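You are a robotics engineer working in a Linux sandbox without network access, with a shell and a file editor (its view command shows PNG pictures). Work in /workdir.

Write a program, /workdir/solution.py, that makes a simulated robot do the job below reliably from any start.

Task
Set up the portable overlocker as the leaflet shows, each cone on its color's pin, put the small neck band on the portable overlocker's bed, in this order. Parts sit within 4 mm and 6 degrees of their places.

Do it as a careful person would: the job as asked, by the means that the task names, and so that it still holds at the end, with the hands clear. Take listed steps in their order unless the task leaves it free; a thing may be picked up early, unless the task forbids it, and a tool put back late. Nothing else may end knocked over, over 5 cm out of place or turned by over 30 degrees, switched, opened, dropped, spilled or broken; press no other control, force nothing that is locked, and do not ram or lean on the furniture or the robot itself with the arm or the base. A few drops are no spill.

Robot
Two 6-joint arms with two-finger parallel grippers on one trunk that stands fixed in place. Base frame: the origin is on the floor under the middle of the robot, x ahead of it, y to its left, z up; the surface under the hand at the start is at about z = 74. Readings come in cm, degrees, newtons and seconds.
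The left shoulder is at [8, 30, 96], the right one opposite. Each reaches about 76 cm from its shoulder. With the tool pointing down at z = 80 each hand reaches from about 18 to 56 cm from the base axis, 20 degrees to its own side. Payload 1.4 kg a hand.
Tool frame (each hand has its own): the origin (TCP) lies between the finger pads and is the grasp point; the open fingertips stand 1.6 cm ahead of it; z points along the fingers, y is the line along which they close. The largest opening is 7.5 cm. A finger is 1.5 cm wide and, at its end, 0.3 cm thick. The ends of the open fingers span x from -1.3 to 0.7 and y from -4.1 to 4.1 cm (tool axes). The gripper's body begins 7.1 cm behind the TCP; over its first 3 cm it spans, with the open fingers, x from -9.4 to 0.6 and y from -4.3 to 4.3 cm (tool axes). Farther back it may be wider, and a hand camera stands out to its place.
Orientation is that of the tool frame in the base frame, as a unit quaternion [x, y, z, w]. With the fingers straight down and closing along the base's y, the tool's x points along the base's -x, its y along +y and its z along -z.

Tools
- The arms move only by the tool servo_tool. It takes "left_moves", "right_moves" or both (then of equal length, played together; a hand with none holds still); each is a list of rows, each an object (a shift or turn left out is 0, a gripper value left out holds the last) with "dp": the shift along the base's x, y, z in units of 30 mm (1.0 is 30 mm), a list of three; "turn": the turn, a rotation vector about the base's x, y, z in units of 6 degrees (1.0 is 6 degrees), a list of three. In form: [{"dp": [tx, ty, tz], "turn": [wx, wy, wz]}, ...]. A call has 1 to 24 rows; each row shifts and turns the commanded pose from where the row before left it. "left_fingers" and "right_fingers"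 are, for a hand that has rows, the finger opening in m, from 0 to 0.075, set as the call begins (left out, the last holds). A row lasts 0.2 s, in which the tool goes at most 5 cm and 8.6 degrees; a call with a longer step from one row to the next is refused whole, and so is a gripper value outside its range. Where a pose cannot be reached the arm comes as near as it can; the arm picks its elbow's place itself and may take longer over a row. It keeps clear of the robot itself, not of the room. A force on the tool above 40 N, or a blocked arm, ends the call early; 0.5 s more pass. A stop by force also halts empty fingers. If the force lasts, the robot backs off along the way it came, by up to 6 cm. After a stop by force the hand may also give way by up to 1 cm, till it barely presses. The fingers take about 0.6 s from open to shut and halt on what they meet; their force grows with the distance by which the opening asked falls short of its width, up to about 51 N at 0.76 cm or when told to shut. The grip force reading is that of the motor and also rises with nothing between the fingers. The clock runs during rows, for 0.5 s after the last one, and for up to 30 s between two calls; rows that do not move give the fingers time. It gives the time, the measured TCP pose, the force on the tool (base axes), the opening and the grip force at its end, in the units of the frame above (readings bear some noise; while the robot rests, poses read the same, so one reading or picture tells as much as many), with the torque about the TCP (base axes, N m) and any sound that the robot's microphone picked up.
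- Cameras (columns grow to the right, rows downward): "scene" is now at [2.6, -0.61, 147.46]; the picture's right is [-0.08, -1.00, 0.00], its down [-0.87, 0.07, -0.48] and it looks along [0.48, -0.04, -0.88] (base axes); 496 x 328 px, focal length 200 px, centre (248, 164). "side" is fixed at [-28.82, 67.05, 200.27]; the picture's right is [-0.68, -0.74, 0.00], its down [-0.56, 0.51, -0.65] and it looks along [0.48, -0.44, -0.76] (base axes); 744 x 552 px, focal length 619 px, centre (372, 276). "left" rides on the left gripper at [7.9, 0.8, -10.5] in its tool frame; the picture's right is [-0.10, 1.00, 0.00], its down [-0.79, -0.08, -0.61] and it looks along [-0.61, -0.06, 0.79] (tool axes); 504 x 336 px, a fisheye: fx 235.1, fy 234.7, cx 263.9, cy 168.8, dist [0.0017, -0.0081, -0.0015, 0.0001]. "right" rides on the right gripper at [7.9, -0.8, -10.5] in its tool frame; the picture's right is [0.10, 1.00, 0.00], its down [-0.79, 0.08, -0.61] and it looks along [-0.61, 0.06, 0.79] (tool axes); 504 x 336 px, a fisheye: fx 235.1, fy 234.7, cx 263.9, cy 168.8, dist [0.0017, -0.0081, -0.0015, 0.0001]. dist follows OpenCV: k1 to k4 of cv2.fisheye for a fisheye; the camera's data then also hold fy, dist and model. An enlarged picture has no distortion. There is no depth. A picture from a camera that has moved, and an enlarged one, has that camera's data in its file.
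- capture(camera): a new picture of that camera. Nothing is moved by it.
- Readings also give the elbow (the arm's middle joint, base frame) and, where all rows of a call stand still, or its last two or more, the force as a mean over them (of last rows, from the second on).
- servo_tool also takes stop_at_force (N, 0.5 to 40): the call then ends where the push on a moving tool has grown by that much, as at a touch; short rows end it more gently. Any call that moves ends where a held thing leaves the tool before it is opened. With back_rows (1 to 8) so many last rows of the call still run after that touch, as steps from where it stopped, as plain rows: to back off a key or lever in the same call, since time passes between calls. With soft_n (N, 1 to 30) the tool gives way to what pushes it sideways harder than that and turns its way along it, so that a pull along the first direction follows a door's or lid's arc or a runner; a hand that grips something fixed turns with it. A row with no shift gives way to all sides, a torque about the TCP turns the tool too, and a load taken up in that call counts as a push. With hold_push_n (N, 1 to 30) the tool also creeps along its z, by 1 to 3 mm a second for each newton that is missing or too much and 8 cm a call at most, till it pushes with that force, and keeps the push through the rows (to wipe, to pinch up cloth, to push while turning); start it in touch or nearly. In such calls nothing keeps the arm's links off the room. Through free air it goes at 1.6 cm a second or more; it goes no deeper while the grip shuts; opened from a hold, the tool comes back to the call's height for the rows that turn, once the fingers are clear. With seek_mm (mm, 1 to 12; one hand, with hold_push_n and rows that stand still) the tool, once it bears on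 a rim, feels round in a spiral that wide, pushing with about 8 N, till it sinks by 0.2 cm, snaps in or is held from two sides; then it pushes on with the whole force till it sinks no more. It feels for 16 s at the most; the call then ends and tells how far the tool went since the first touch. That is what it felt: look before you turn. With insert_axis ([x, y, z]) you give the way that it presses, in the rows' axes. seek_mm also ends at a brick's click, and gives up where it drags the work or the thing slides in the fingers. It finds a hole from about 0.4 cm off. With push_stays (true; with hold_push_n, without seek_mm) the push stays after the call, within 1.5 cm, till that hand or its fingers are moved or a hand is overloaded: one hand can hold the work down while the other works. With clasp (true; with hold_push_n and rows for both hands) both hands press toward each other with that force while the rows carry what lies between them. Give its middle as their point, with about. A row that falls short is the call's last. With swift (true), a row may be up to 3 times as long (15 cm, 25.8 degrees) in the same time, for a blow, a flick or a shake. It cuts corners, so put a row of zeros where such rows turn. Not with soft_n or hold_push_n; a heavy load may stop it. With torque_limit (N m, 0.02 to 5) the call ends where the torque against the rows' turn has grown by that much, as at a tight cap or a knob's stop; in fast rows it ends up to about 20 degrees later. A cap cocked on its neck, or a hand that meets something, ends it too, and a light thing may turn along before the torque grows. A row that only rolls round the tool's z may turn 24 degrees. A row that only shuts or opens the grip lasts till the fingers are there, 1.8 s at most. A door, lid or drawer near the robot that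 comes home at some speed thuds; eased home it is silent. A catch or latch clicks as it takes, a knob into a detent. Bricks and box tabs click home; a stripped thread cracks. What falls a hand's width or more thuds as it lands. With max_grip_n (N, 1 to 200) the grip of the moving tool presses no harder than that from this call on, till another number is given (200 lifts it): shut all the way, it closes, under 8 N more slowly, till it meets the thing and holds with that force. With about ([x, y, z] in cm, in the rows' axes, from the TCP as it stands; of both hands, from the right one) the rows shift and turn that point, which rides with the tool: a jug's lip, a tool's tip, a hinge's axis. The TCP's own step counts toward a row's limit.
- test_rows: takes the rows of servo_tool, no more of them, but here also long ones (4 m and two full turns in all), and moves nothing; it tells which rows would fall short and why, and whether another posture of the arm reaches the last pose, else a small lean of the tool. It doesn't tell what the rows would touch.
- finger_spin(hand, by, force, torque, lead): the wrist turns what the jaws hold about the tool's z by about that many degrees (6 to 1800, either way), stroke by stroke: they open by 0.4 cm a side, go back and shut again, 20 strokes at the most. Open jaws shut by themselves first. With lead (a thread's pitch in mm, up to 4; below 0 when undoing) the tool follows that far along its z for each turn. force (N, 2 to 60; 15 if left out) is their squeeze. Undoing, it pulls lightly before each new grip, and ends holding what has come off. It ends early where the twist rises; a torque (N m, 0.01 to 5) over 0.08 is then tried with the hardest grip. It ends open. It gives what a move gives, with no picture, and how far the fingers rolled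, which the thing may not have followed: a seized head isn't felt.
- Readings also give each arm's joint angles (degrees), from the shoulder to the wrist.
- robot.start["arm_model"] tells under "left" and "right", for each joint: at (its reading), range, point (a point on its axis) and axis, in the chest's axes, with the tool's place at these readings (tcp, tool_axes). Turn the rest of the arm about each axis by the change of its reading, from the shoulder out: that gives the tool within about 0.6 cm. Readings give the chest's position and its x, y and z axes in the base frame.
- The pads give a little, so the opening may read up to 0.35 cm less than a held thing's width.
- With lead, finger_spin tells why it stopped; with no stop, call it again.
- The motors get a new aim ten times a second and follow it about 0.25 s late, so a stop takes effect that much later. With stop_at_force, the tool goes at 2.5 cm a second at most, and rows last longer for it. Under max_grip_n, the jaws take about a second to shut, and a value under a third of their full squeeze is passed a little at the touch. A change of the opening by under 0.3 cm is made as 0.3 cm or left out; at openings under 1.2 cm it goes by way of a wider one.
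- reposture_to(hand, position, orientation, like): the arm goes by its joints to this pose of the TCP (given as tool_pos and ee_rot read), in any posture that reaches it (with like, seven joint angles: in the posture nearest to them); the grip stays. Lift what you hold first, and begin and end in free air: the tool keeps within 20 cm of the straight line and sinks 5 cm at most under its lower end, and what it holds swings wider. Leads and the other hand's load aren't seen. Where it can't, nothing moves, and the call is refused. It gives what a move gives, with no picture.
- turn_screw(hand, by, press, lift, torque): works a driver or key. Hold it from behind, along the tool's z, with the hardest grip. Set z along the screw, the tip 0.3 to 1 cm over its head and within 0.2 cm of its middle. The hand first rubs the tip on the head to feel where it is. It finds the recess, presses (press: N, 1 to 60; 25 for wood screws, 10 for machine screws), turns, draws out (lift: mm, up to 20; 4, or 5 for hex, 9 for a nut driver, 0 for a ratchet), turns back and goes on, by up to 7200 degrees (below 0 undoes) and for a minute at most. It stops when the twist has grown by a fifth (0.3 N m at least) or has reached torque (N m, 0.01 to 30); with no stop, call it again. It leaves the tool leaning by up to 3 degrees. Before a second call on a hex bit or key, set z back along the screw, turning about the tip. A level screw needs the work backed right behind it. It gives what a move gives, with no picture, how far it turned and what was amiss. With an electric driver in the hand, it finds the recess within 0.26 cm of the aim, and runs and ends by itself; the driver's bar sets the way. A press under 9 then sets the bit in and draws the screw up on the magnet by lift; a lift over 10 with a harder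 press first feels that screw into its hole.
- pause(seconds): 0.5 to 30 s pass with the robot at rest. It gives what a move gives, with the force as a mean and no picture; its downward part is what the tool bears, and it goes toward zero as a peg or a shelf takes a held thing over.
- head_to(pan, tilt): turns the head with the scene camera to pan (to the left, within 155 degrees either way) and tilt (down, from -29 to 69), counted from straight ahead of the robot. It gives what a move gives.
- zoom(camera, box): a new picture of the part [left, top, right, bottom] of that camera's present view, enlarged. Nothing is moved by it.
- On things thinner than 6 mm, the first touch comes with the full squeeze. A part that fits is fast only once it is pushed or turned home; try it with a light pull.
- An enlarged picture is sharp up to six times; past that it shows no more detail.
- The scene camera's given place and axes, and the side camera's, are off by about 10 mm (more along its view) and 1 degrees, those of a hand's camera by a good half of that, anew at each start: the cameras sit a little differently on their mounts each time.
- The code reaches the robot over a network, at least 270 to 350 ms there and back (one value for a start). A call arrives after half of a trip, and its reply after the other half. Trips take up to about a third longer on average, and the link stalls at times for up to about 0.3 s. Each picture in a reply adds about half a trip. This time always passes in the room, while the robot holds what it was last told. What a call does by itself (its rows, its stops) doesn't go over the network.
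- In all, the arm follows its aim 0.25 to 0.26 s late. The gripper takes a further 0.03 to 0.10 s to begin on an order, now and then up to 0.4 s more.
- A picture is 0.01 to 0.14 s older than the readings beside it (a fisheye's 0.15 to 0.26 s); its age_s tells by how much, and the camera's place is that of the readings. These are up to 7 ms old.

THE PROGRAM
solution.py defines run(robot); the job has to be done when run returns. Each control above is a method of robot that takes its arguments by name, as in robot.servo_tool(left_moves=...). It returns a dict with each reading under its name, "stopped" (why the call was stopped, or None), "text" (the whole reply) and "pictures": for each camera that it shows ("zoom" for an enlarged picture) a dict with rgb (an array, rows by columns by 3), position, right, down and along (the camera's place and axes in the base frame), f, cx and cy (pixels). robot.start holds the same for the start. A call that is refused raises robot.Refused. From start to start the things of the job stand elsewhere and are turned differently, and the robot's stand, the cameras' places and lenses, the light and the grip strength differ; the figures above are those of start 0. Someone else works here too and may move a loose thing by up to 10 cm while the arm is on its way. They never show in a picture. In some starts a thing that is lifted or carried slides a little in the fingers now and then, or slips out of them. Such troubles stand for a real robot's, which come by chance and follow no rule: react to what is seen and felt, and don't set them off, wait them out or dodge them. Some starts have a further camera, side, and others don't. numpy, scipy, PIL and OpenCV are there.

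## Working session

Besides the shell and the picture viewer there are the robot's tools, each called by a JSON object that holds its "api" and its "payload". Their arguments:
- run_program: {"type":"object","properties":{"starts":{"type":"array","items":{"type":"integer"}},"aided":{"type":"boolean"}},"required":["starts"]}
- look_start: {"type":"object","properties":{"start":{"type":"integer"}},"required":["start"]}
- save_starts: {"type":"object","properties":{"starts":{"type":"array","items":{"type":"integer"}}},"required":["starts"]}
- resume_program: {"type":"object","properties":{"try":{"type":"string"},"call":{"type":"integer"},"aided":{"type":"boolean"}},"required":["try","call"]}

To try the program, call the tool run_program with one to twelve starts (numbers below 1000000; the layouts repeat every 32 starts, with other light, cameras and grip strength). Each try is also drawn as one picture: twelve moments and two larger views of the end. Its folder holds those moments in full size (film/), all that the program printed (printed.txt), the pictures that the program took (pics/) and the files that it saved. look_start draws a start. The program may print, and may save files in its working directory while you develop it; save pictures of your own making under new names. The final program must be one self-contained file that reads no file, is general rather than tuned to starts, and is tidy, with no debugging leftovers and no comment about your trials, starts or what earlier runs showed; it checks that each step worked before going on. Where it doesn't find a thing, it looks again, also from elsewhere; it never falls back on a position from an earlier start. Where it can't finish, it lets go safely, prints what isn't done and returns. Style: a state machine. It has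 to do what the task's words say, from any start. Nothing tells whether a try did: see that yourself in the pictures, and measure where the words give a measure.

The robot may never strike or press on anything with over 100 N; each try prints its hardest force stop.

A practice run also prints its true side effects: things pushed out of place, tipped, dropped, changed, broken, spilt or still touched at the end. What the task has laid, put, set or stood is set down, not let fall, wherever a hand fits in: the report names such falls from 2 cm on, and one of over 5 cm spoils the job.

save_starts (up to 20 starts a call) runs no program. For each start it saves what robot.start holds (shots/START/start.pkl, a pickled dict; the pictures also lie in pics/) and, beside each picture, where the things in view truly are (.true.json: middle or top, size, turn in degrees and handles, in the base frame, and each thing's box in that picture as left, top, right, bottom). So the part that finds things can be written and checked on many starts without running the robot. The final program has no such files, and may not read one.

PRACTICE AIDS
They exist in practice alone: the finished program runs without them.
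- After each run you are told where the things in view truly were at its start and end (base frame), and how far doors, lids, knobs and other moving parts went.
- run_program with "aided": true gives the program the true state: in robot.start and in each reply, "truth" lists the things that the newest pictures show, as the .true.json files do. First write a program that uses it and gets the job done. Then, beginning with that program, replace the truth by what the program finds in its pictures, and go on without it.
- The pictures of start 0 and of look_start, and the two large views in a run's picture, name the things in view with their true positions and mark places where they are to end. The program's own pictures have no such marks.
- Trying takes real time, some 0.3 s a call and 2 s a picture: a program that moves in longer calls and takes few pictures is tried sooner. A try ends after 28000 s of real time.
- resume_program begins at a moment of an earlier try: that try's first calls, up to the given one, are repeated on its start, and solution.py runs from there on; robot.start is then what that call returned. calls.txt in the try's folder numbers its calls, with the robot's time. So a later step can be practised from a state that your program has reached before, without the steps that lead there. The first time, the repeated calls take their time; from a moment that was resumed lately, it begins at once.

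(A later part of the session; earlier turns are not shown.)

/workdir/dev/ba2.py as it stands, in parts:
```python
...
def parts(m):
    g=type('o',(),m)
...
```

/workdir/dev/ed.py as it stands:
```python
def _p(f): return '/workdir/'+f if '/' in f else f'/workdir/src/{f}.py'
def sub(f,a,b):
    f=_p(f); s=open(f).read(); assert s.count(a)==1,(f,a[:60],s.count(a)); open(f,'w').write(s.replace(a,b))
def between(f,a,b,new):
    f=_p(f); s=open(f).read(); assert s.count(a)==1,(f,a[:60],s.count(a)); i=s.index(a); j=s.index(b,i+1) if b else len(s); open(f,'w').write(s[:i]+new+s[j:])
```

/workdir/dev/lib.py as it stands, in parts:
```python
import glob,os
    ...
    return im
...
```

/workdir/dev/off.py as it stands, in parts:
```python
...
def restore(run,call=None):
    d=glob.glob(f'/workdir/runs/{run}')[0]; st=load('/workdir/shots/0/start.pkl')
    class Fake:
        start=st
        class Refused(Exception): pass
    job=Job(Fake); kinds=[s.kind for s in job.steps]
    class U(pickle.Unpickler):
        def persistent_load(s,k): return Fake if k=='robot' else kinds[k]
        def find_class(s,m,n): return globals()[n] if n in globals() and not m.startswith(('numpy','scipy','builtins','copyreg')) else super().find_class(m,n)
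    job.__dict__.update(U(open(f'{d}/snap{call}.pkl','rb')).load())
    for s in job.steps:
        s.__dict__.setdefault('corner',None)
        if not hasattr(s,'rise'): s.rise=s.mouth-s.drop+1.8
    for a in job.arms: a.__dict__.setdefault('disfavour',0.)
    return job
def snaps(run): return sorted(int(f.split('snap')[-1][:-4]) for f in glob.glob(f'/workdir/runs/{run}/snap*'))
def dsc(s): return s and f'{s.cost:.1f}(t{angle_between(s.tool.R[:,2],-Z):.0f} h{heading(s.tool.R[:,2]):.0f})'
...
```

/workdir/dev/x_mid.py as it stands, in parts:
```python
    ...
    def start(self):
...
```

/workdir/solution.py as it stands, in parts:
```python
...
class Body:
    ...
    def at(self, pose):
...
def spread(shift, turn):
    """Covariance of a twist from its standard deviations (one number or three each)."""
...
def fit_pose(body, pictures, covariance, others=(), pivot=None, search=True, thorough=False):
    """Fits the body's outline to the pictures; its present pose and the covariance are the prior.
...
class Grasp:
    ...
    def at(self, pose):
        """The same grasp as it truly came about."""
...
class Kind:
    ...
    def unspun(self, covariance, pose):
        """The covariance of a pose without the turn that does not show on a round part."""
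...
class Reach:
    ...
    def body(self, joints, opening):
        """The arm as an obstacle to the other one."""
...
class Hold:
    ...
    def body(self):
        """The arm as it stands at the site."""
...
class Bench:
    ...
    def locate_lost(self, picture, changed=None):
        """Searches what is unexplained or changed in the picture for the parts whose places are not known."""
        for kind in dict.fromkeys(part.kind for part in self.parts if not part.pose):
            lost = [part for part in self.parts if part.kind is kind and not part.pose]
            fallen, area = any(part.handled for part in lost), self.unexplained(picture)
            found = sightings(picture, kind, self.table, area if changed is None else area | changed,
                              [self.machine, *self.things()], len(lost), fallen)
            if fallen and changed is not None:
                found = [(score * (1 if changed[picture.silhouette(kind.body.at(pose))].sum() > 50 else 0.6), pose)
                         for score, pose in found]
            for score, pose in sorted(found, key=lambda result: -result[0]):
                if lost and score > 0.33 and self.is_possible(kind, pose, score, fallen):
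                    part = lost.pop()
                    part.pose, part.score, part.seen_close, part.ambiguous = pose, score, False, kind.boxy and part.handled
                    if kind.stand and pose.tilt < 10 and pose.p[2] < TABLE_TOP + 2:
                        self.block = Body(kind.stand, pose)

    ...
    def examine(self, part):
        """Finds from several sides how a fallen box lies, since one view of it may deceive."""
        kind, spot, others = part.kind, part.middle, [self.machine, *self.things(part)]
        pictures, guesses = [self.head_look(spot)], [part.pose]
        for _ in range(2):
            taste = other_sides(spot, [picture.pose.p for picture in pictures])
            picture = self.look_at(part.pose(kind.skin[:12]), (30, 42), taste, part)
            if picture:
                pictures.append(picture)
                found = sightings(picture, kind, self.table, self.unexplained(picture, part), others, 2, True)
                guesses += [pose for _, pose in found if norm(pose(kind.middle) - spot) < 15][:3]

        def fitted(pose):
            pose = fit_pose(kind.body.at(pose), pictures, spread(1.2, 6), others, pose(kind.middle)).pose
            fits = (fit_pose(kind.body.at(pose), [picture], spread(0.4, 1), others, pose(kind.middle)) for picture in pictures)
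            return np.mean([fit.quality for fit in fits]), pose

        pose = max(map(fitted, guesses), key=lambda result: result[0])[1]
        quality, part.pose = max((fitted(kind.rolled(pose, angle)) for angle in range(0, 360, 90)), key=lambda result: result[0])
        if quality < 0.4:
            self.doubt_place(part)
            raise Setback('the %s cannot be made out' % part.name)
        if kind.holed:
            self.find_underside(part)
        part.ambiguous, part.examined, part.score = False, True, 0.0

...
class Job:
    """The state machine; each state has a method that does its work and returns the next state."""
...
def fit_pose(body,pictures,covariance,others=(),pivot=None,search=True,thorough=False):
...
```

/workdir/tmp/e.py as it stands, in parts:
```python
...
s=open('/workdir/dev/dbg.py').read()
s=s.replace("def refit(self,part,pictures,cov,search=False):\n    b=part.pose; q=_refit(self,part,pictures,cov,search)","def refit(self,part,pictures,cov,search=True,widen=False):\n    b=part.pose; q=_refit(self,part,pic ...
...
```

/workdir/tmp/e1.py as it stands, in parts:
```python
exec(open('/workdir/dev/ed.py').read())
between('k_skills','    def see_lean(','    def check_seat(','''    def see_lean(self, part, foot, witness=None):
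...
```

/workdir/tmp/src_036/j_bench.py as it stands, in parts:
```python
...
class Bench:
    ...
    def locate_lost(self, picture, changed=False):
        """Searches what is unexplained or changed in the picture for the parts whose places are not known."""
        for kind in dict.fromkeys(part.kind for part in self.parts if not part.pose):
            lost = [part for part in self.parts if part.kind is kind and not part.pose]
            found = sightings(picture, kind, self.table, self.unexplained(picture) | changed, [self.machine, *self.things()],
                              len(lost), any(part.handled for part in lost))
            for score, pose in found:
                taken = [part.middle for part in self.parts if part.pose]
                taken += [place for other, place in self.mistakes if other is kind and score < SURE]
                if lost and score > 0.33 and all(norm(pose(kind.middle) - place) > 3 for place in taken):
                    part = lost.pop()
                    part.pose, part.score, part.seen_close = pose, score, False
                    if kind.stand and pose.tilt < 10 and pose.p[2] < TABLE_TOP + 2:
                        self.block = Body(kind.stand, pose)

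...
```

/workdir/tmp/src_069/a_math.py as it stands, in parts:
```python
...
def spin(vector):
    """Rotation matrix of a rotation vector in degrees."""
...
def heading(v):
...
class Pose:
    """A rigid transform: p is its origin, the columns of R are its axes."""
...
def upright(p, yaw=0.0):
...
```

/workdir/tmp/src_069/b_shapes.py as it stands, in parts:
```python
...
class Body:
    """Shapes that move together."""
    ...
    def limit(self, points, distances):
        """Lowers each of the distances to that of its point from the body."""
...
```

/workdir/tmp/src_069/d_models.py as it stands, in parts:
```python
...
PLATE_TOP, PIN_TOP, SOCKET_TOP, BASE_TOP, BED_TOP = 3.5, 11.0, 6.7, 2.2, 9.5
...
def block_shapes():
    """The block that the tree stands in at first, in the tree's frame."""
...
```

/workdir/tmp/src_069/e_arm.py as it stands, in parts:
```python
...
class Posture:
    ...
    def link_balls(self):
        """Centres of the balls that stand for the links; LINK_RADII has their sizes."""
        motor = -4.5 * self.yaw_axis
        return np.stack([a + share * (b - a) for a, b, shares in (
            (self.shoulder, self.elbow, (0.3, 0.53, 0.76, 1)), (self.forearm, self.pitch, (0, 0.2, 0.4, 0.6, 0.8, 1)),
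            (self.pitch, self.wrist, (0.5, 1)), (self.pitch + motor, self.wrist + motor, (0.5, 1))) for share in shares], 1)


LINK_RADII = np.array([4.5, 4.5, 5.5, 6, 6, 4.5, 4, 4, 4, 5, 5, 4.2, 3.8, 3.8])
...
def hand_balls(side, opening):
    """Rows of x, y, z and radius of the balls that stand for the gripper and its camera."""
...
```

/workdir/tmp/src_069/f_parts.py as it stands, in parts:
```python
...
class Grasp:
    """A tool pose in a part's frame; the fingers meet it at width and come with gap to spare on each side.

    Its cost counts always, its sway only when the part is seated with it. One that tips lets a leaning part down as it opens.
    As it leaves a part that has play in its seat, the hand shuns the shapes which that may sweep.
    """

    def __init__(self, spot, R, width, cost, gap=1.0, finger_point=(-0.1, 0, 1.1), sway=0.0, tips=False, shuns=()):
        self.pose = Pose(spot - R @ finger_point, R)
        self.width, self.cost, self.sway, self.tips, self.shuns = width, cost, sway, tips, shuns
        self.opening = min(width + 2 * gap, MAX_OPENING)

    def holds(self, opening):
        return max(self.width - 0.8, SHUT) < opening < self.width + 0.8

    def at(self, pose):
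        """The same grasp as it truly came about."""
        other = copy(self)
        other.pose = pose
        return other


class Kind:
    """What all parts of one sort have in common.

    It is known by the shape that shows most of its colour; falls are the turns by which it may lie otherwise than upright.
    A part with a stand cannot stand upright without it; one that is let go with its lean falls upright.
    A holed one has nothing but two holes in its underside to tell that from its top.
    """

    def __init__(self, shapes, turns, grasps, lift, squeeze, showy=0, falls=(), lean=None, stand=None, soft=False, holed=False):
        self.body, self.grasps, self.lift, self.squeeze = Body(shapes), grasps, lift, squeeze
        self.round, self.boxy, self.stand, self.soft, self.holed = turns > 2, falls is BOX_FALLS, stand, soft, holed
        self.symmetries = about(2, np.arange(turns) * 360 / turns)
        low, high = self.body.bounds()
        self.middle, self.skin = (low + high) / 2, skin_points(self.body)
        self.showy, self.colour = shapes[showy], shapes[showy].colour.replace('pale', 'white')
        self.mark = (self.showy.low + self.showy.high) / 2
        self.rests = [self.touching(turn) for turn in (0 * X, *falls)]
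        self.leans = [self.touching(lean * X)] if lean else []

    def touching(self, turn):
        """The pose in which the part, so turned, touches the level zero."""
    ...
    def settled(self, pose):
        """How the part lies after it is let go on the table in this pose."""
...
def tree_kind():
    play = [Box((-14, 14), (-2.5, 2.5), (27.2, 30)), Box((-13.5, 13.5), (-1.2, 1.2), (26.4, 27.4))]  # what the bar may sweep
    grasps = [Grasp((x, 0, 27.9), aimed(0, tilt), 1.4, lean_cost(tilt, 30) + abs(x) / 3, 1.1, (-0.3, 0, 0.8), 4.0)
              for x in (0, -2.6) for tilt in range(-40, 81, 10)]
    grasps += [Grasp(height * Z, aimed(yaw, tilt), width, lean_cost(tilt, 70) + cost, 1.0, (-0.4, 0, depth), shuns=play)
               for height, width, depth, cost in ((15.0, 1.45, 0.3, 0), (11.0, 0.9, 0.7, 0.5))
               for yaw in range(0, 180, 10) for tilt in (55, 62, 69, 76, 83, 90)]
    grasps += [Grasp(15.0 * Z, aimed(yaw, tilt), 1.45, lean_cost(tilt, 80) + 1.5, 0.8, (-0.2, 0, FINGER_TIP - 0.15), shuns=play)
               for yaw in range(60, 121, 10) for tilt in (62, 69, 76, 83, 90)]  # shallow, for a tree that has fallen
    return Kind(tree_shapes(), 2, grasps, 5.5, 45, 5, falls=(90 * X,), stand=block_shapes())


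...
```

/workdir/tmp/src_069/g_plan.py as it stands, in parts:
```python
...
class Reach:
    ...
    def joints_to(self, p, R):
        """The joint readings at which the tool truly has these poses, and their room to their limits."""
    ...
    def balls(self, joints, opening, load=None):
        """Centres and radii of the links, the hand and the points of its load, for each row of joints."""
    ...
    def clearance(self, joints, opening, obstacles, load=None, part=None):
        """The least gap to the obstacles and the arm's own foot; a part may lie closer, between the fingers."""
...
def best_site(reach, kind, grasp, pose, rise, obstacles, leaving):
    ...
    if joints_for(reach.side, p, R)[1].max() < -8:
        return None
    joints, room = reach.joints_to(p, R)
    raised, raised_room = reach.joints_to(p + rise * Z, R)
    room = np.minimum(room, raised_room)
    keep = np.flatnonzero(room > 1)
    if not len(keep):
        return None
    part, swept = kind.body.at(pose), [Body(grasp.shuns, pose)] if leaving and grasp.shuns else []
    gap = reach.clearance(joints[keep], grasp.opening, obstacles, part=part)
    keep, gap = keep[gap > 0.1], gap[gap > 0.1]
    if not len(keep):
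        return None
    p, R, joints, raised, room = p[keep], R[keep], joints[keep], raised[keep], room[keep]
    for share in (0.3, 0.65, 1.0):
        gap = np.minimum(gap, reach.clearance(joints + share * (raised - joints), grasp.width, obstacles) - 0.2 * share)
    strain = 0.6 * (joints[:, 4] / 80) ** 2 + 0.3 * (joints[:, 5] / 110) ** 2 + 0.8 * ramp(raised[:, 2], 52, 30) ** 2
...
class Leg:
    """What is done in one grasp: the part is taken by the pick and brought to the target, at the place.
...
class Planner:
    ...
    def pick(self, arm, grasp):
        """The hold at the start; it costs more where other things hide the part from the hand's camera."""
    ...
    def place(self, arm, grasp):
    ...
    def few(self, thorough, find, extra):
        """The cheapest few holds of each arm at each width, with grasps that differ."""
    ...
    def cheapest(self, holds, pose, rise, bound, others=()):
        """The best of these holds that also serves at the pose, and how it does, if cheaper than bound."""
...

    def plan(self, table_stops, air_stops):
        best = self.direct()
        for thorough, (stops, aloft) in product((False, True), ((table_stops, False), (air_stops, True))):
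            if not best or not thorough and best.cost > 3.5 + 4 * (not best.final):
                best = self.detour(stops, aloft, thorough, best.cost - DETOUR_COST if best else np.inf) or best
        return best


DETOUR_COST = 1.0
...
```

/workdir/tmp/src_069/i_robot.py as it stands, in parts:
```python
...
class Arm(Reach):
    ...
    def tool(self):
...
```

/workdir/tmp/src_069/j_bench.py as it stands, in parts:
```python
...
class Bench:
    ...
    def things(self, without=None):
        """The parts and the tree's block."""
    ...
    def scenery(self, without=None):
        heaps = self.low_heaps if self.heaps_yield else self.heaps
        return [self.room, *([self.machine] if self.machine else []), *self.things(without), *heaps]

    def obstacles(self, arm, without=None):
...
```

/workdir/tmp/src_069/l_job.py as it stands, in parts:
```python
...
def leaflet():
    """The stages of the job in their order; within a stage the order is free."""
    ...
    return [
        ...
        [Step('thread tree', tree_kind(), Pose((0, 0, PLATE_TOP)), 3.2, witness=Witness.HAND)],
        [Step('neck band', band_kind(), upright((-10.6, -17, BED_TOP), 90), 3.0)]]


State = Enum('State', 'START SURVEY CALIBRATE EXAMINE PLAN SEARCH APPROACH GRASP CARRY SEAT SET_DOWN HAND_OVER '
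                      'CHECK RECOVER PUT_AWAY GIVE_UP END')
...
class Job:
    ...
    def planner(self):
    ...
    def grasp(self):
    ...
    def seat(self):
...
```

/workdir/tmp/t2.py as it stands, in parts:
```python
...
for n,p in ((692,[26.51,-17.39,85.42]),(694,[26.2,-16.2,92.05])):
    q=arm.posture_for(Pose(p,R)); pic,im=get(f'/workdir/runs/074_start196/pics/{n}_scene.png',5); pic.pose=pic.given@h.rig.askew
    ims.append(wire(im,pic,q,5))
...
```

View /workdir/tmp/v.png

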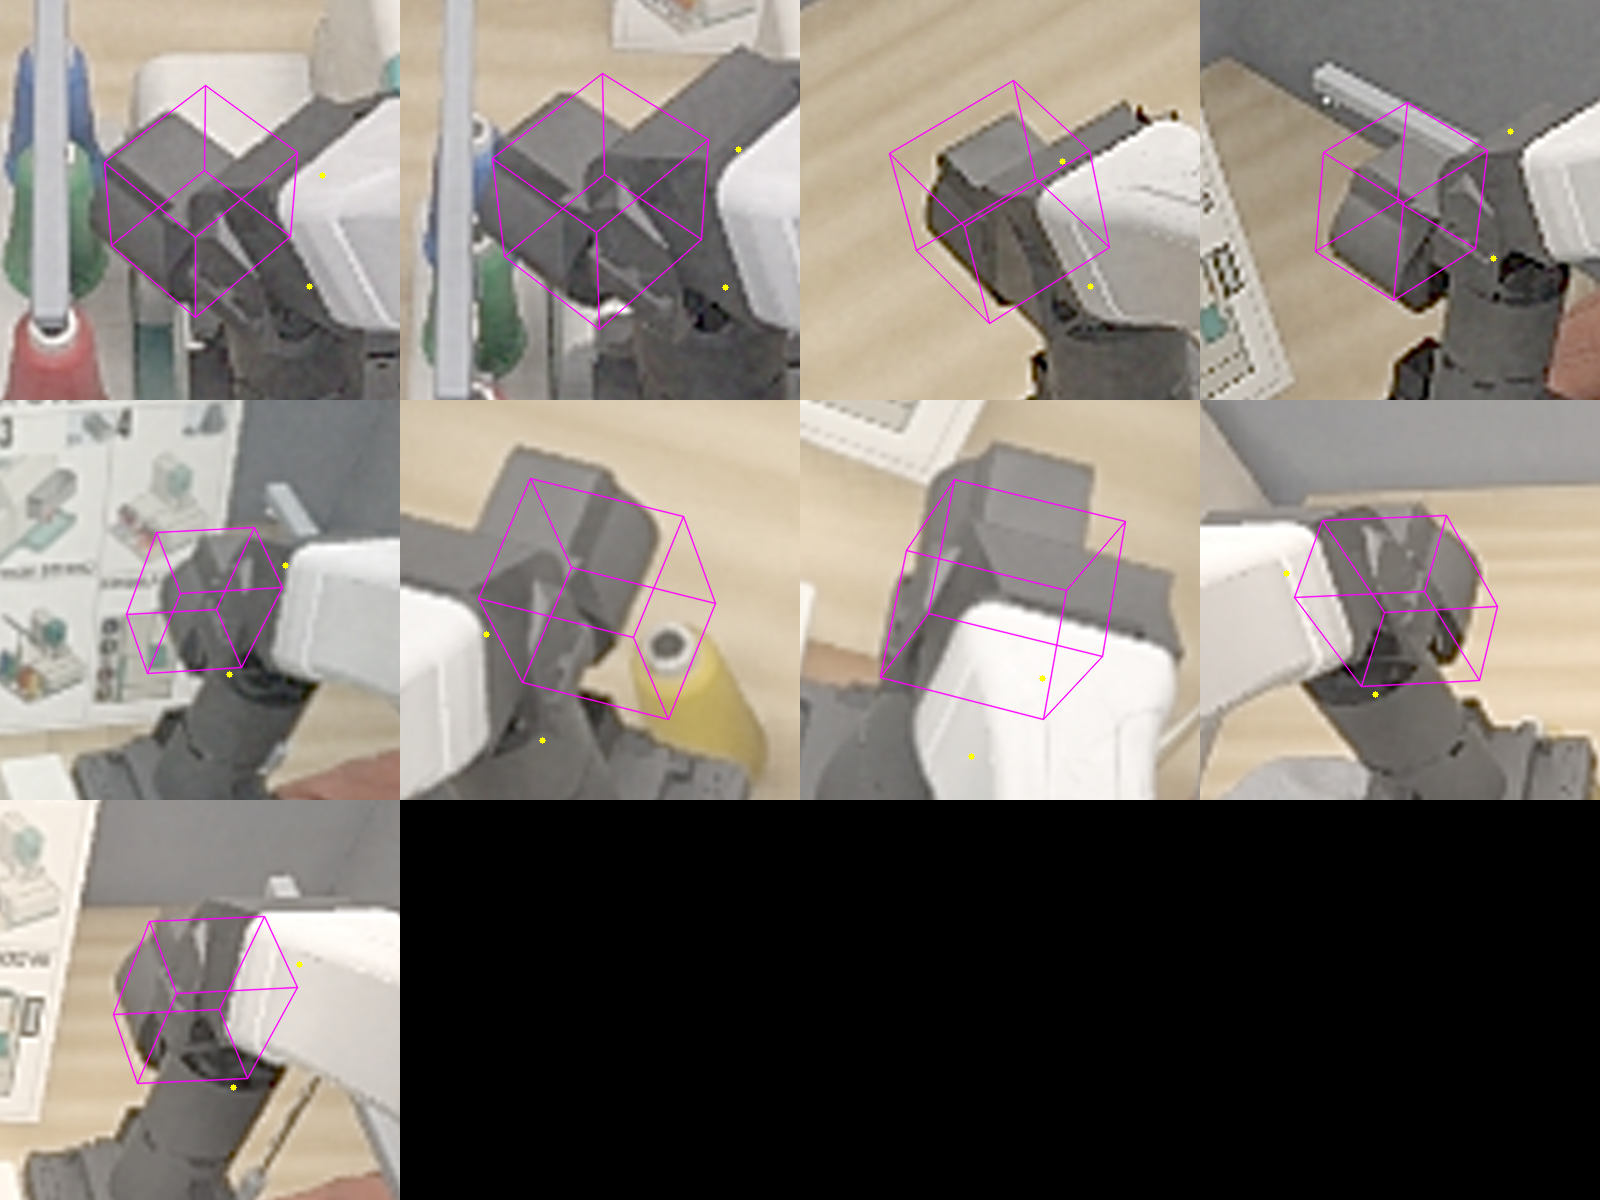

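```bash
cd /workdir && cp -r src tmp/src_072 && grep -n "LINK_RADII" src/*.py && cat > tmp/t3.py <<'E'
__name__='x'
exec(open('/workdir/dev/off.py').read())
out=open(sys.argv[1],'w')
for d in sorted(glob.glob('/workdir/runs/06[4-8]*')+glob.glob('/workdir/runs/07[01]*'))[int(sys.argv[2])::2]:
    run=os.path.basename(d); seen=set()
    for c in snaps(run):
        try: job=restore(run,c)
        except Exception as e: print(run,c,'ERR',e,file=out); break
        todo=[s for s in job.steps if not s.part]; n=len(todo)
        key=(n,bool(job.held))
        if key in seen or n not in eval(sys.argv[3]): continue
        seen.add(key); t=time.time()
        try: st=job.plan(); l=job.leg; s=f"{job.step.name[-7:]} {l.cost:.1f} {l.arm.name[0]} w{l.grasp.width} {dsc(l.pick)} {dsc(l.place)} {'' if l.final else 'air' if l.taker else 'table'}" if st in(State.APPROACH,State.CARRY) else st.name
        except Setback as e: s=str(e)
        print(run,c,n,s,file=out,flush=True)
E
(time (python tmp/t3.py tmp/p_old0.txt 0 "(1,2,11,12)" & python tmp/t3.py tmp/p_old1.txt 1 "(1,2,11,12)"; wait)) 2>&1 | tail -5; cat tmp/p_old?.txt | wc -l
```

```text
src/e_arm.py:80:        """Centres of the balls that stand for the links; LINK_RADII has their sizes."""
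src/e_arm.py:87:LINK_RADII = np.array([4.5, 4.5, 5.5, 6, 6, 4.5, 4, 4, 4, 5, 5, 4.2, 3.8, 3.8])
src/g_plan.py:36:        return np.concatenate([posture.link_balls(), centres], 1), np.r_[LINK_RADII, hand[:, 3]]
src/g_plan.py:59:        hand = np.arange(len(radii)) >= len(LINK_RADII) - 4
src/i_robot.py:63:        chosen = np.r_[:len(LINK_RADII), -5:0]

real	5m2.412s
user	9m36.816s
sys	0m4.253s
113
```

```bash
cd /workdir && python - <<'E'
exec(open('/workdir/dev/ed.py').read())
sub('e_arm', """(self.pitch, self.wrist, (0.5, 1)), (self.pitch + motor, self.wrist + motor, (0.5, 1))) for share in shares], 1)""",
"""(self.pitch, self.wrist, (0.5, 1)), (self.pitch + motor, self.wrist + motor, (0.5, 1)),
            (self.wrist, self.wrist + motor, (1.5,))) for share in shares], 1)""")
sub('e_arm', "5, 5, 4.2, 3.8, 3.8])", "5, 5, 4.2, 3.8, 3.8, 3.9])")
sub('g_plan', "len(LINK_RADII) - 4", "len(LINK_RADII) - 5")
sub('f_parts', """    As it leaves a part that has play in its seat, the hand shuns the shapes which that may sweep.
""", """    With a shy one the hand, as it leaves, keeps out of the part's play.
""")
sub('f_parts', "sway=0.0, tips=False, shuns=()):", "sway=0.0, tips=False, shy=False):")
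sub('f_parts', "self.tips, self.shuns = width, cost, sway, tips, shuns", "self.tips, self.shy = width, cost, sway, tips, shy")
sub('f_parts', """    A holed one has nothing but two holes in its underside to tell that from its top.
    \"\"\"

    def __init__(self, shapes, turns, grasps, lift, squeeze, showy=0, falls=(), lean=None, stand=None, soft=False, holed=False):
        self.body, self.grasps, self.lift, self.squeeze = Body(shapes), grasps, lift, squeeze
""", """    A holed one has nothing but two holes in its underside to tell that from its top.
    Its play is the shapes that it may sweep in its seat.
    \"\"\"

    def __init__(self, shapes, turns, grasps, lift, squeeze, showy=0, falls=(), lean=None, stand=None, play=None,
                 soft=False, holed=False):
        self.body, self.grasps, self.lift, self.squeeze, self.play = Body(shapes), grasps, lift, squeeze, play
""")
sub('f_parts', "  # what the bar may sweep", "")
sub('f_parts', "(-0.4, 0, depth), shuns=play)", "(-0.4, 0, depth), shy=True)")
sub('f_parts', "FINGER_TIP - 0.15), shuns=play)", "FINGER_TIP - 0.15), shy=True)")
sub('f_parts', "stand=block_shapes())", "stand=block_shapes(), play=play)")
sub('g_plan', "[Body(grasp.shuns, pose)] if leaving and grasp.shuns else []", "[Body(kind.play, pose)] if leaving and grasp.shy else []")
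sub('j_bench', """        return [self.room, *([self.machine] if self.machine else []), *self.things(without), *heaps]
""", """        plays = [Body(part.kind.play, part.pose) for part in self.parts if part.seat and part.kind.play]
        return [self.room, *([self.machine] if self.machine else []), *self.things(without), *heaps, *plays]
""")
E
sed -i "s/    for a in job.arms: a.__dict__.setdefault('disfavour',0.)/&\n    for p in job.hands.parts:\n        if p.grasp: p.grasp.__dict__.setdefault('shy',bool(p.grasp.__dict__.get('shuns')))/" dev/off.py
(time (python tmp/t3.py tmp/p_new0.txt 0 "(1,2,11,12)" & python tmp/t3.py tmp/p_new1.txt 1 "(1,2,11,12)"; wait)) 2>&1 | tail -5; diff <(cat tmp/p_old?.txt) <(cat tmp/p_new?.txt) | grep '^[<>]' | sort -k2,3 -s | cut -c1-110
```

```text
real	4m54.109s
user	9m31.406s
sys	0m3.734s
< 067_start139 437 2 ad tree 3.1 r w1.4 0.2(t50 h11) 0.2(t50 h30) air
> 067_start139 437 2 ad tree 3.5 r w1.4 0.2(t50 h11) 0.3(t50 h30) air
< 067_start139 93 11 catcher 2.1 r w0.25 0.3(t20 h12) 0.3(t20 h-30) table
> 067_start139 93 11 catcher 2.3 r w0.25 0.4(t30 h12) 0.3(t30 h-30) table
< 067_start143 446 2 ad tree 1.2 r w1.45 0.5(t75 h43) 0.6(t76 h50) 
> 067_start143 446 2 ad tree 1.2 r w1.45 0.6(t75 h43) 0.6(t76 h50) 
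< 067_start146 506 2 ad tree 2.3 r w1.45 1.7(t75 h50) 0.6(t76 h50) 
> 067_start146 506 2 ad tree 2.6 r w1.45 2.0(t75 h50) 0.6(t76 h50) 
< 067_start149 486 2 ad tree 3.0 r w1.4 0.2(t50 h-4) 0.2(t50 h30) air
> 067_start149 486 2 ad tree 3.1 r w1.4 0.2(t50 h-4) 0.2(t50 h30) air
< 067_start149 55 12 tension 2.9 r w5.5 0.2(t50 h4) 2.3(t50 h90) 
> 067_start149 55 12 tension 3.9 r w5.5 0.2(t30 h4) 0.2(t30 h-30) table
< 067_start150 1434 2 ad tree 5.8 r w1.4 1.6(t40 h-3) 0.4(t40 h30) air
> 067_start150 1434 2 ad tree 11.1 r w0.9 1.2(t54 h68) 0.6(t55 h40) air
< 068_start127 659 1 ck band 2.8 r w0.6 0.8(t10 h95) 2.0(t10 h-90) 
> 068_start127 659 1 ck band 3.0 r w0.6 0.8(t1 h-166) 2.2(t0 h0) 
< 068_start145 542 1 ck band 3.2 r w0.6 1.0(t1 h-157) 2.2(t0 h0) 
> 068_start145 542 1 ck band 4.1 r w0.6 1.0(t11 h-98) 3.1(t10 h89) 
< 068_start147 101 11 catcher 2.1 r w0.25 0.2(t10 h7) 0.3(t10 h-60) table
> 068_start147 101 11 catcher 2.1 r w0.25 0.2(t10 h7) 0.3(t10 h0) table
< 068_start150 99 11 catcher 3.6 r w0.25 0.4(t10 h86) 0.7(t10 h120) table
> 068_start150 99 11 catcher 3.7 r w0.25 0.3(t10 h-3) 0.3(t10 h-60) table
< 068_start151 99 11 catcher 3.0 r w0.25 1.0(t50 h-2) 1.4(t50 h0) 
> 068_start151 99 11 catcher 2.1 r w0.25 0.3(t20 h-3) 0.3(t20 h-30) table
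< 068_start152 106 11 catcher 2.0 r w0.25 0.3(t21 h19) 0.3(t20 h-30) table
> 068_start152 106 11 catcher 2.1 r w0.25 0.3(t21 h19) 0.3(t20 h-30) table
< 068_start152 577 1 ck band 3.3 r w0.6 1.1(t2 h-148) 2.2(t0 h0) 
> 068_start152 577 1 ck band 3.8 r w0.6 1.1(t2 h-148) 2.7(t0 h0) 
< 070_start155 678 1 ck band 3.2 r w0.6 1.0(t1 h-160) 2.2(t0 h0) 
> 070_start155 678 1 ck band 4.1 r w0.6 0.9(t10 h-97) 3.1(t10 h89) 
< 070_start156 597 1 ck band 3.4 r w0.6 1.2(t1 h-154) 2.2(t0 h0) 
> 070_start156 597 1 ck band 4.3 r w0.6 1.1(t9 h96) 3.1(t10 h90) 
< 070_start157 408 2 ad tree 1.1 r w1.45 0.5(t75 h44) 0.6(t76 h49) 
> 070_start157 408 2 ad tree 1.5 r w1.45 0.8(t75 h44) 0.6(t76 h49) 
< 071_start173 531 1 ck band 3.1 r w0.6 0.9(t1 h-149) 2.2(t0 h0) 
> 071_start173 531 1 ck band 4.0 r w0.6 0.8(t9 h95) 3.1(t10 h89) 
< 071_start175 457 2 ad tree 1.2 r w1.45 0.5(t75 h42) 0.6(t76 h50) 
> 071_start175 457 2 ad tree 1.7 r w1.45 1.1(t75 h42) 0.6(t76 h50) 
< 071_start178 563 1 ck band 2.7 r w0.6 0.9(t10 h94) 1.8(t10 h-90) 
> 071_start178 563 1 ck band 4.1 r w0.6 0.9(t10 h-96) 3.1(t10 h90) 
< 071_start180 443 2 ad tree 1.5 r w1.45 0.9(t75 h46) 0.6(t76 h50) 
> 071_start180 443 2 ad tree 2.5 r w1.4 0.2(t40 h-5) 0.5(t40 h30) air
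< 071_start181 52 12 tension 2.5 r w5.5 0.2(t30 h4) 2.2(t30 h90) 
> 071_start181 52 12 tension 3.9 r w5.5 0.2(t30 h4) 0.2(t30 h-30) table
```

```bash
cd /workdir && cat > tmp/t4.py <<'E'
__name__='x'
exec(open('/workdir/dev/off.py').read())
def detail(job,arm,site,opening,rise):
    h=job.hands; names=['room','machine']+[p.name for p in h.parts if p.pose and p is not job.part]
    ps=np.array([site.tool.p+s*site.way for s in np.linspace(0,1,5)]+[site.tool.p+rise*Z]); q,room=arm.joints_to(ps,np.tile(site.tool.R,(6,1,1)))
    c,r=arm.balls(q,opening); out=[]
    for k,b in enumerate(h.scenery(job.part)):
        g=np.tile(r,6)+4.; b.limit(c.reshape(-1,3),g); g=g-np.tile(r,6)
        if g.min()<2.5: out.append(f'{names[k] if k<len(names) else k}:{g.min():.1f}(ball{g.argmin()%len(r)},st{g.argmin()//len(r)})')
    return f'room {room.min():.0f} q {q[0].round()} self {arm.clearance(q,opening,[]).min():.1f} '+' '.join(out)
for run,c in (('071_start181',52),('071_start178',563),('071_start173',531),('068_start152',577),('071_start181',529)):
    if c not in snaps(run): c=snaps(run)[-1]
    job=restore(run,c); R0=LINK_RADII[-1]
    for old in (1,0):
        LINK_RADII[-1]=0.1 if old else R0; tk=job.steps[10].kind; pl=tk.play
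        if old and c>400: tk.play=None
        job.plan(); l=job.leg; LINK_RADII[-1]=R0; tk.play=pl
        print(run,'old' if old else 'new',dsc(l.pick),detail(job,l.arm,l.pick,l.grasp.opening,3)); print('     place',dsc(l.place),detail(job,l.arm,l.place,l.grasp.opening,job.step.rise))
E
python tmp/t4.py
```

```text
071_start181 old 0.2(t30 h4) room 46 q [-2. 54. 65. 36. -3. -5.] self 3.0 
     place 2.2(t30 h90) room 36 q [ 29.  20. 113.  37. -27. -56.] self 3.0 machine:-0.2(ball14,st0)
071_start181 new 0.2(t30 h4) room 46 q [-2. 54. 65. 36. -3. -5.] self 3.0 
     place 0.2(t30 h-30) room 47 q [-42.  26. 115.  14.  -6. -10.] self 3.0 
071_start178 old 0.9(t10 h94) room 43 q [-21.  30. 123.  27. -10.  67.] self 3.0 room:0.8(ball15,st0)
     place 1.8(t10 h-90) room 12 q [ 44.  38.  83.  62.   6. -48.] self 3.0 machine:0.5(ball16,st0) bed extension:0.5(ball15,st0) thread tree:-0.9(ball14,st2) 17:-2.7(ball14,st2)
071_start178 new 0.9(t10 h-96) room 39 q [-11.  24. 128.  23.   9.  76.] self 3.0 room:0.8(ball19,st0)
     place 3.1(t10 h90) room 29 q [ 39.  26.  99.  45.  -9. -54.] self 3.0 machine:0.4(ball92,st0) bed extension:0.5(ball19,st0)
071_start173 old 0.9(t1 h-149) room 33 q [ -8.  22. 136.  25.  -0.  81.] self 3.0 room:0.8(ball19,st0)
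     place 2.2(t0 h0) room 14 q [ 50.  37.  85.  60.  -1. -41.] self 3.0 machine:0.5(ball16,st0) bed extension:0.5(ball15,st0) thread tree:1.7(ball14,st2) 17:-0.1(ball14,st2)
071_start173 new 0.8(t9 h95) room 32 q [  7.  21. 135.  25. -10. -83.] self 3.0 room:0.8(ball20,st0)
     place 3.1(t10 h89) room 24 q [ 47.  29.  96.  49.  -8. -44.] self 3.0 machine:0.4(ball92,st4) bed extension:0.5(ball19,st0)
068_start152 old 1.1(t2 h-148) room 32 q [ -7.  21. 136.  24.   1.  79.] self 3.0 room:0.7(ball19,st0)
     place 2.2(t0 h0) room 14 q [ 51.  37.  84.  60.  -0. -44.] self 3.0 machine:0.5(ball16,st0) bed extension:0.5(ball15,st0) thread tree:2.2(ball14,st2) 17:0.4(ball14,st2)
068_start152 new 1.1(t2 h-148) room 32 q [ -7.  21. 136.  24.   1.  79.] self 3.0 room:0.7(ball19,st0)
     place 2.7(t0 h0) room 14 q [ 51.  37.  84.  60.  -0. -44.] self 3.0 machine:0.5(ball16,st0) bed extension:0.5(ball15,st0) thread tree:2.2(ball14,st2) 17:0.4(ball14,st2)
071_start181 old 0.8(t1 h-155) room 37 q [-15.  33. 116.  36.  -0.  77.] self 3.0 room:0.9(ball19,st0)
     place 2.4(t0 h0) room 10 q [ 39.  39.  82.  64.  -1. -50.] self 3.0 machine:0.5(ball20,st0) bed extension:0.5(ball19,st0) 17:1.9(ball14,st3)
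071_start181 new 0.8(t1 h-155) room 37 q [-15.  33. 116.  36.  -0.  77.] self 3.0 room:0.9(ball19,st0)
     place 2.4(t0 h0) room 10 q [ 39.  39.  82.  64.  -1. -50.] self 3.0 machine:0.5(ball20,st0) bed extension:0.5(ball19,st0) 17:1.9(ball14,st3)
```

```bash
cd /workdir && cat > tmp/t5.py <<'E'
src=open('/workdir/tmp/t4.py').read(); exec(src[:src.index("for run,c in")])
print(hand_balls(-1,7.4)[92-15])
for run,c in (('071_start178',563),('071_start173',531),('074_start196',49)):
    job=restore(run,c); job.plan(); seat=job.step.seat
    for yaw,x,y in ((90,-10.6,-17),(90,-11.2,-18),(75,-10.6,-17),(105,-10.6,-17)):
        job.step.seat=upright((x,y,BED_TOP),yaw); pl=job.planner(); print(run,yaw,x,y)
        for arm,g in pl.options:
            a,b=pl.pick(arm,g),pl.place(arm,g)
            if a and b and a.cost+b.cost<4.5: print('   ',arm.name,f'{a.cost+b.cost:.1f}',dsc(a.site),dsc(b.site),detail(job,arm,b.site,g.opening,job.step.rise))
E
python tmp/t5.py
```

```text
[-0.77 -5.07 -6.2   1.37]
071_start178 90 -10.6 -17
    right 4.1 0.9(t10 h-96) 3.1(t10 h90) room 29 q [ 39.  26.  99.  45.  -9. -54.] self 3.0 machine:0.4(ball92,st0) bed extension:0.5(ball19,st0)
    right 4.2 0.9(t20 h-93) 3.2(t20 h90) room 36 q [ 34.  20. 107.  37. -18. -57.] self 3.0 machine:0.4(ball92,st0) bed extension:0.6(ball19,st0)
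071_start178 90 -11.2 -18
    right 2.9 0.9(t1 h-155) 1.9(t0 h0) room 21 q [ 42.  30.  94.  52.  -1. -51.] self 3.0 machine:0.5(ball20,st0) bed extension:0.5(ball19,st0) thread tree:2.4(ball14,st1) 17:0.6(ball14,st1)
    right 2.5 0.9(t10 h-96) 1.6(t10 h90) room 29 q [ 38.  23. 102.  44.  -9. -55.] self 3.0 machine:0.5(ball20,st0) bed extension:0.5(ball19,st0)
    right 2.6 0.9(t20 h-93) 1.5(t20 h90) room 36 q [ 34.  18. 110.  37. -18. -58.] self 3.0 machine:0.6(ball20,st0) bed extension:0.6(ball19,st0)
    right 3.2 1.0(t30 h91) 2.0(t30 h90) room 13 q [ 15.  16. 127.  24. -31. 105.] self 3.0 machine:0.5(ball15,st0) bed extension:0.5(ball16,st0)
    right 3.4 1.6(t30 h91) 1.5(t30 h90) room 42 q [ 29.  14. 117.  29. -27. -60.] self 3.0 machine:0.6(ball20,st0) bed extension:0.6(ball19,st0)
071_start178 75 -10.6 -17
071_start178 105 -10.6 -17
    right 2.7 0.9(t10 h-96) 1.8(t10 h105) room 26 q [ 39.  25.  99.  47. -10. -69.] self 3.0 machine:0.5(ball20,st0) bed extension:0.5(ball19,st0)
071_start173 90 -10.6 -17
    right 4.0 0.8(t9 h95) 3.1(t10 h89) room 24 q [ 47.  29.  96.  49.  -8. -44.] self 3.0 machine:0.4(ball92,st4) bed extension:0.5(ball19,st0)
    right 4.1 0.9(t19 h92) 3.1(t20 h89) room 34 q [ 44.  23. 105.  39. -15. -46.] self 3.0 machine:0.4(ball92,st4) bed extension:0.6(ball19,st0)
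    right 4.3 0.9(t29 h90) 3.2(t30 h89) room 44 q [ 40.  18. 114.  29. -24. -48.] self 3.0 machine:0.4(ball90,st3) bed extension:0.6(ball19,st0)
071_start173 90 -11.2 -18
    right 2.5 0.9(t1 h-149) 1.6(t0 h0) room 15 q [ 50.  34.  89.  58.  -1. -42.] self 3.0 machine:0.5(ball16,st0) bed extension:0.5(ball15,st0) 17:0.9(ball14,st2)
    right 2.4 0.8(t9 h95) 1.5(t10 h89) room 26 q [ 47.  27.  99.  48.  -8. -44.] self 3.0 machine:0.5(ball20,st0) bed extension:0.5(ball19,st0)
    right 2.5 0.9(t19 h92) 1.5(t20 h89) room 35 q [ 43.  20. 108.  38. -15. -47.] self 3.0 machine:0.6(ball20,st0) bed extension:0.6(ball19,st0)
    right 2.6 0.9(t29 h90) 1.5(t30 h89) room 43 q [ 39.  16. 117.  29. -24. -48.] self 3.0 machine:0.6(ball20,st0) bed extension:0.6(ball19,st0)
    right 3.1 1.2(t39 h90) 1.5(t40 h89) room 39 q [ 35.  12. 125.  18. -33. -49.] self 3.0 machine:0.6(ball20,st0) bed extension:0.6(ball19,st0)
071_start173 75 -10.6 -17
    right 3.8 1.2(t39 h90) 2.1(t40 h74) room 36 q [ 38.  10. 129.   8. -24. -31.] self 3.0 machine:0.4(ball86,st0) bed extension:0.6(ball19,st0)
071_start173 105 -10.6 -17
    right 2.6 0.8(t9 h95) 1.7(t10 h104) room 22 q [ 48.  29.  96.  51.  -9. -59.] self 3.0 machine:0.5(ball20,st0) bed extension:0.5(ball19,st0)
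074_start196 90 -10.6 -17
    right 3.9 1.7(t2 h-159) 2.2(t0 h0) room 25 q [ 39.   8. 126.  46.   0. -52.] self 3.0 machine:0.5(ball20,st0) bed extension:0.5(ball19,st0) 16:2.1(ball14,st2)
    right 4.5 1.8(t29 h92) 2.5(t30 h90) room 22 q [ -2.   2. 145.  34. -30.  88.] self 3.0 machine:0.4(ball91,st5) bed extension:0.5(ball16,st0)
074_start196 90 -11.2 -18
    right 3.3 1.7(t2 h-159) 1.6(t0 h0) room 25 q [ 38.   5. 129.  46.   0. -53.] self 3.0 machine:0.5(ball20,st0) bed extension:0.5(ball19,st0)
    right 3.3 1.7(t9 h99) 1.6(t10 h-90) room 21 q [ 41.  11. 125.  51.   8. -49.] self 3.0 machine:0.5(ball16,st0) bed extension:0.5(ball15,st0) 16:0.9(ball14,st5)
    right 3.2 1.6(t11 h-100) 1.6(t10 h90) room 28 q [ 32.  -1. 134.  42.  -8. -58.] self 3.0 machine:0.5(ball20,st0) bed extension:0.5(ball19,st0)
    right 3.6 1.7(t19 h94) 1.8(t20 h90) room 21 q [  2.  -3. 145.  38. -20.  92.] self 3.0 machine:0.5(ball15,st0) bed extension:0.5(ball16,st0)
    right 3.8 1.6(t21 h-96) 2.1(t20 h90) room 24 q [ 25.  -5. 138.  39. -18. -64.] self 3.0 machine:0.4(ball14,st0) bed extension:0.6(ball19,st0)
    right 3.9 1.8(t29 h92) 1.9(t30 h90) room 21 q [ -5.   1. 146.  36. -30.  84.] self 3.0 machine:0.5(ball15,st0) bed extension:0.5(ball16,st0)
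074_start196 75 -10.6 -17
    right 4.0 1.8(t29 h92) 2.0(t30 h75) room 12 q [ -1.  -8. 155.  25. -29. 106.] self 3.0 machine:0.5(ball15,st0) bed extension:0.5(ball16,st0)
074_start196 105 -10.6 -17
    right 3.3 1.7(t2 h-159) 1.7(t0 h0) room 25 q [ 40.   5. 129.  46.   0. -65.] self 3.0 machine:0.5(ball16,st0) bed extension:0.5(ball15,st0) 16:2.1(ball14,st2)
    right 3.4 1.6(t11 h-100) 1.8(t10 h105) room 27 q [ 33.   1. 132.  44.  -9. -71.] self 3.0 machine:0.5(ball20,st0) bed extension:0.5(ball19,st0)
```

```bash
cd /workdir && python - <<'E'
exec(open('/workdir/dev/ed.py').read())
sub('l_job', "upright((-10.6, -17, BED_TOP), 90)", "upright((-11.2, -17.4, BED_TOP), 90)")
sub('g_plan', """    def plan(self, table_stops, air_stops):""", """    def upturn(self, stops):
        \"\"\"A leg to a stop at which the part is nearer to upright, for when one change of grasp is not enough.\"\"\"
        best, stops = None, [stop for stop in stops if stop.tilt < self.start.tilt - 45]
        picks = [self.held] if self.held or not stops else self.few(True, self.pick, lambda hold: 0)
        for stop in stops:
            pick, down = self.cheapest(picks, stop, self.kind.lift, best.cost if best else np.inf)
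            best = Leg(pick, stop, down.site, down.cost) if down else best
        return best

    def plan(self, table_stops, air_stops):""")
sub('g_plan', """best.cost - DETOUR_COST if best else np.inf) or best
        return best
""", """best.cost - DETOUR_COST if best else np.inf) or best
        return best or self.upturn(table_stops)
""")
E
cat > tmp/t1.py <<'E'
__name__='x'
exec(open('/workdir/dev/off.py').read())
job=restore('073*',50); h=job.hands; part=h.parts[5]
def go(tag):
    for k in range(4):
        t=time.time()
        try: job.plan()
        except Setback as e: print(tag,e,f'{time.time()-t:.0f}s'); return
        l=job.leg; print(tag,f'{l.cost:.1f}',l.arm.name,l.grasp.width,dsc(l.pick),dsc(l.place),l.target.p,f'{l.target.tilt:.0f}/{heading(l.target.R[:,2]):.0f}','final' if l.final else 'air' if l.taker else 'table',f'{time.time()-t:.0f}s')
        if l.final or l.taker: return
        part.pose=part.kind.settled(l.target)
go('down')
part.pose=Pose((28.1,16,77.2),spin(-22*Y))@Pose(-part.kind.middle); go('tilted')
E
python tmp/t1.py
```

```text
down 2.5 left 4.75 0.2(t31 h-53) 0.3(t39 h-90) [27.94 29.07 76.28] 111/-90 table 26s
down 4.1 left 3.3 0.8(t21 h90) 0.3(t52 h-0) [33.89 43.48 75.37] 38/-0 table 15s
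down 0.4 left 3.3 0.2(t10 h30) 0.2(t10 h-60) [24.71 -1.32 77.5 ] 0/0 final 1s
tilted 0.4 left 3.3 0.2(t28 h-19) 0.2(t10 h-60) [24.71 -1.32 77.5 ] 0/0 final 1s
```

```bash
cd /workdir && python - <<'E'
exec(open('/workdir/dev/ed.py').read())
sub('j_bench', """                    part.pose, part.score, part.seen_close, part.ambiguous = pose, score, False, kind.boxy and part.handled
""", """                    part.pose, part.score, part.seen_close = pose, score, False
                    part.ambiguous = part.handled and (kind.boxy or kind.round and score < 0.75)
""")
sub('j_bench', '''"""Finds from several sides how a fallen box lies, since''', '''"""Finds from several sides how a fallen part lies, since''')
sub('j_bench', """        def fitted(pose):
            pose = fit_pose(kind.body.at(pose), pictures, spread(1.2, 6), others, pose(kind.middle)).pose
""", """        def fitted(pose):
            for turn in (18, 6) if kind.round else (6,):
                doubt = kind.unspun(spread(1.2, turn), pose)
                pose = fit_pose(kind.body.at(pose), pictures, doubt, others, pose(kind.middle)).pose
""")
E
dev/mid "0,1,2,3,4" "5"; cat >> solution.py <<'E'

_chk=Job.check
def check(self):
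    _chk(self); return State.END
Job.check=check
E
```

```text
2980 lines 153 kB
```

{"api": "resume_program", "payload": {"try": "072_start193", "call": 330, "aided": true}}

```text
start 193: the program ran to its end; ended at 791 s after 122 calls; force stops 0; side effects: none; picture: runs/075_start193/film.png
truly, at the start (base frame, cm): cone holder middle [22.5, 17.8, 76.5], turned 90.0 degrees; thread cone middle [47.0, 13.3, 80.4], turned -133.0 degrees; cone holder middle [22.5, 9.2, 76.5], turned 90.0 degrees; thread cone middle [37.5, 18.0, 80.4], turned 90.0 degrees; cone holder middle [20.5, 26.1, 75.7], turned -107.0 degrees; thread cone middle [57.5, 16.9, 79.6], turned 151.0 degrees; cone holder middle [29.5, 9.2, 76.5], turned 90.0 degrees; thread cone middle [37.5, 9.0, 80.4], turned 90.0 degrees; thread tree middle [49.3, -55.2, 89.0], turned 0.0 degrees; bed extension middle [49.3, -40.2, 78.4], turned -90.0 degrees; trim catcher middle [49.3, -48.4, 76.8], turned 0.0 degrees; small neck band middle [26.5, -44.3, 74.2], its own corners [[23.0, -52.2, 74.1], [29.6, -52.3, 74.1], [29.9, -52.2, 74.2], [23.3, -52.2, 74.3]], 55% lying open; portable overlocker's bed top [26.7, -18.3, 83.5], turned 0.0 degrees; grey cardigan middle [49.5, 35.9, 76.8], its own corners (two of the hem, then the upper outer ends) [[50.3, 43.3, 74.3], [56.5, 28.0, 74.3], [49.4, 30.4, 74.5], [43.8, 36.1, 74.2]], the middle of its top edge [55.3, 38.6, 74.2], 16% lying open; fittings board middle [49.3, -47.4, 76.0], turned -90.0 degrees; cone board middle [35.0, 13.5, 75.1], turned -90.0 degrees
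truly, at the end (base frame, cm): cone holder middle [32.6, -1.3, 79.2], turned 125.0 degrees; thread cone middle [47.0, 13.3, 80.4], turned -133.0 degrees; cone holder middle [43.0, -1.3, 79.2], turned 45.0 degrees; thread cone middle [37.5, 18.0, 80.4], turned 90.0 degrees; cone holder middle [25.5, -1.3, 79.2], turned -122.0 degrees; thread cone middle [57.5, 16.9, 79.6], turned 151.0 degrees; cone holder middle [50.0, -1.3, 79.2], turned 8.0 degrees; thread cone middle [37.5, 9.0, 80.4], turned 90.0 degrees; thread tree middle [49.3, -55.2, 89.0], turned 0.0 degrees; bed extension middle [24.6, -18.4, 79.8], turned 0.0 degrees; trim catcher middle [47.4, -31.1, 77.2], turned -180.0 degrees; small neck band middle [26.5, -44.3, 74.2], its own corners [[23.0, -52.2, 74.1], [29.6, -52.3, 74.1], [29.9, -52.2, 74.2], [23.3, -52.2, 74.3]], 55% lying open; portable overlocker's bed top [26.7, -18.3, 83.5], turned 0.0 degrees; cone board middle [35.0, 13.5, 75.1], turned -90.0 degrees; portable overlocker middle [38.5, -15.5, 86.7], turned 0.0 degrees
setback: the cone holder cannot be made out
not done: blue cone, green cone, red cone, yellow cone, thread tree, neck band
real 126s, cpu 37s, 122 calls, 424 MB
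```

```bash
cd /workdir && grep -v "learn\|mount" runs/075_start193/log.txt | tr -s ' ' | cut -c1-200; ls runs/075_start193 | grep -v jpg
```

```text
[10|570|14] survey M [36.91 -1.33 74. ] -0.0 lost [] heaps 3
[10|570|14] == CALIBRATE cone holder
[48|659|48] == EXAMINE cone holder
[56|676|63] !! SETBACK the cone holder cannot be made out
[56|676|63] == RECOVER cone holder
[64|688|71] survey M [36.91 -1.33 74. ] -0.0 lost [] heaps 3
[64|688|71] == EXAMINE cone holder
[73|709|87] examined [27.13 15.98 76.05] t178 -> [27.28 15.98 77.19] t21 z [-0.25 -0.26 0.93] err [-0.05 0. -0.01] true tilt 21 yaw -115.0
[81|721|93] survey M [36.91 -1.33 74. ] -0.0 lost [] heaps 3
[81|721|95] == PLAN cone holder 0.4 right w3.3 [27.7 16.41 75.61] 0.2(t30 h52) 0.2(t10 h60) final 
[81|721|95] == APPROACH cone holder
[87|737|99] refit cone holder q0.83 at [-9.45 17.72 1.63] t22.0 y-6.6 d0.22/1.1 err [-0.28 -0.04 0. ] true tilt 21 yaw -115.0
[87|737|99] == GRASP cone holder
[92|744|102] refit cone holder q0.80 at [-9.35 17.74 1.65] t22.2 y-6.8 d0.10/0.5 err [-0.2 -0.02 0.02] true tilt 21 yaw -115.0
[95|750|104] grip 3.16 of 3.3
[99|753|107] refit cone holder q0.64 at [-9.21 17.43 4.34] t19.7 y-6.4 d0.27/2.3 err [-0.22 0.02 0.04] true tilt 20 yaw -116.0
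[99|753|107] == CARRY cone holder
[103|760|111] refit cone holder q0.73 at [-11.98 -0.16 13.27] t0.1 y-9.8 d0.13/0.3 err [-0.08 0.04 0.07] true tilt 1 yaw -122.0
[103|760|111] == SEAT cone holder
[109|765|114] refit cone holder q0.73 at [-12.1 -0.09 12.11] t0.4 y-9.5 d0.07/0.3 err [0.01 0.01 0.01] true tilt 1 yaw -122.0
[113|774|118] lower F3 from [-0.08 -0.04 7.77] h 5.12 [-0.09 0.01] [-0. -0. 1.]
[116|784|123] lower F6 from [-0.09 0.01 5.12] h -0.07 [-0.07 -0.04] [-2. -1. 8.]
[118|788|124] == CHECK cone holder
[122|790|126] refit cone holder q0.84 at [-12.21 0.04 3.55] t0.1 y-9.9 d0.16/0.4 err [-0.01 0.04 0.05] true tilt 0 yaw -122.0
calls.txt
film
film.png
fits.pkl
log.txt
pics
printed.txt
snap48.pkl
snap64.pkl
snap81.pkl
solution.py
```

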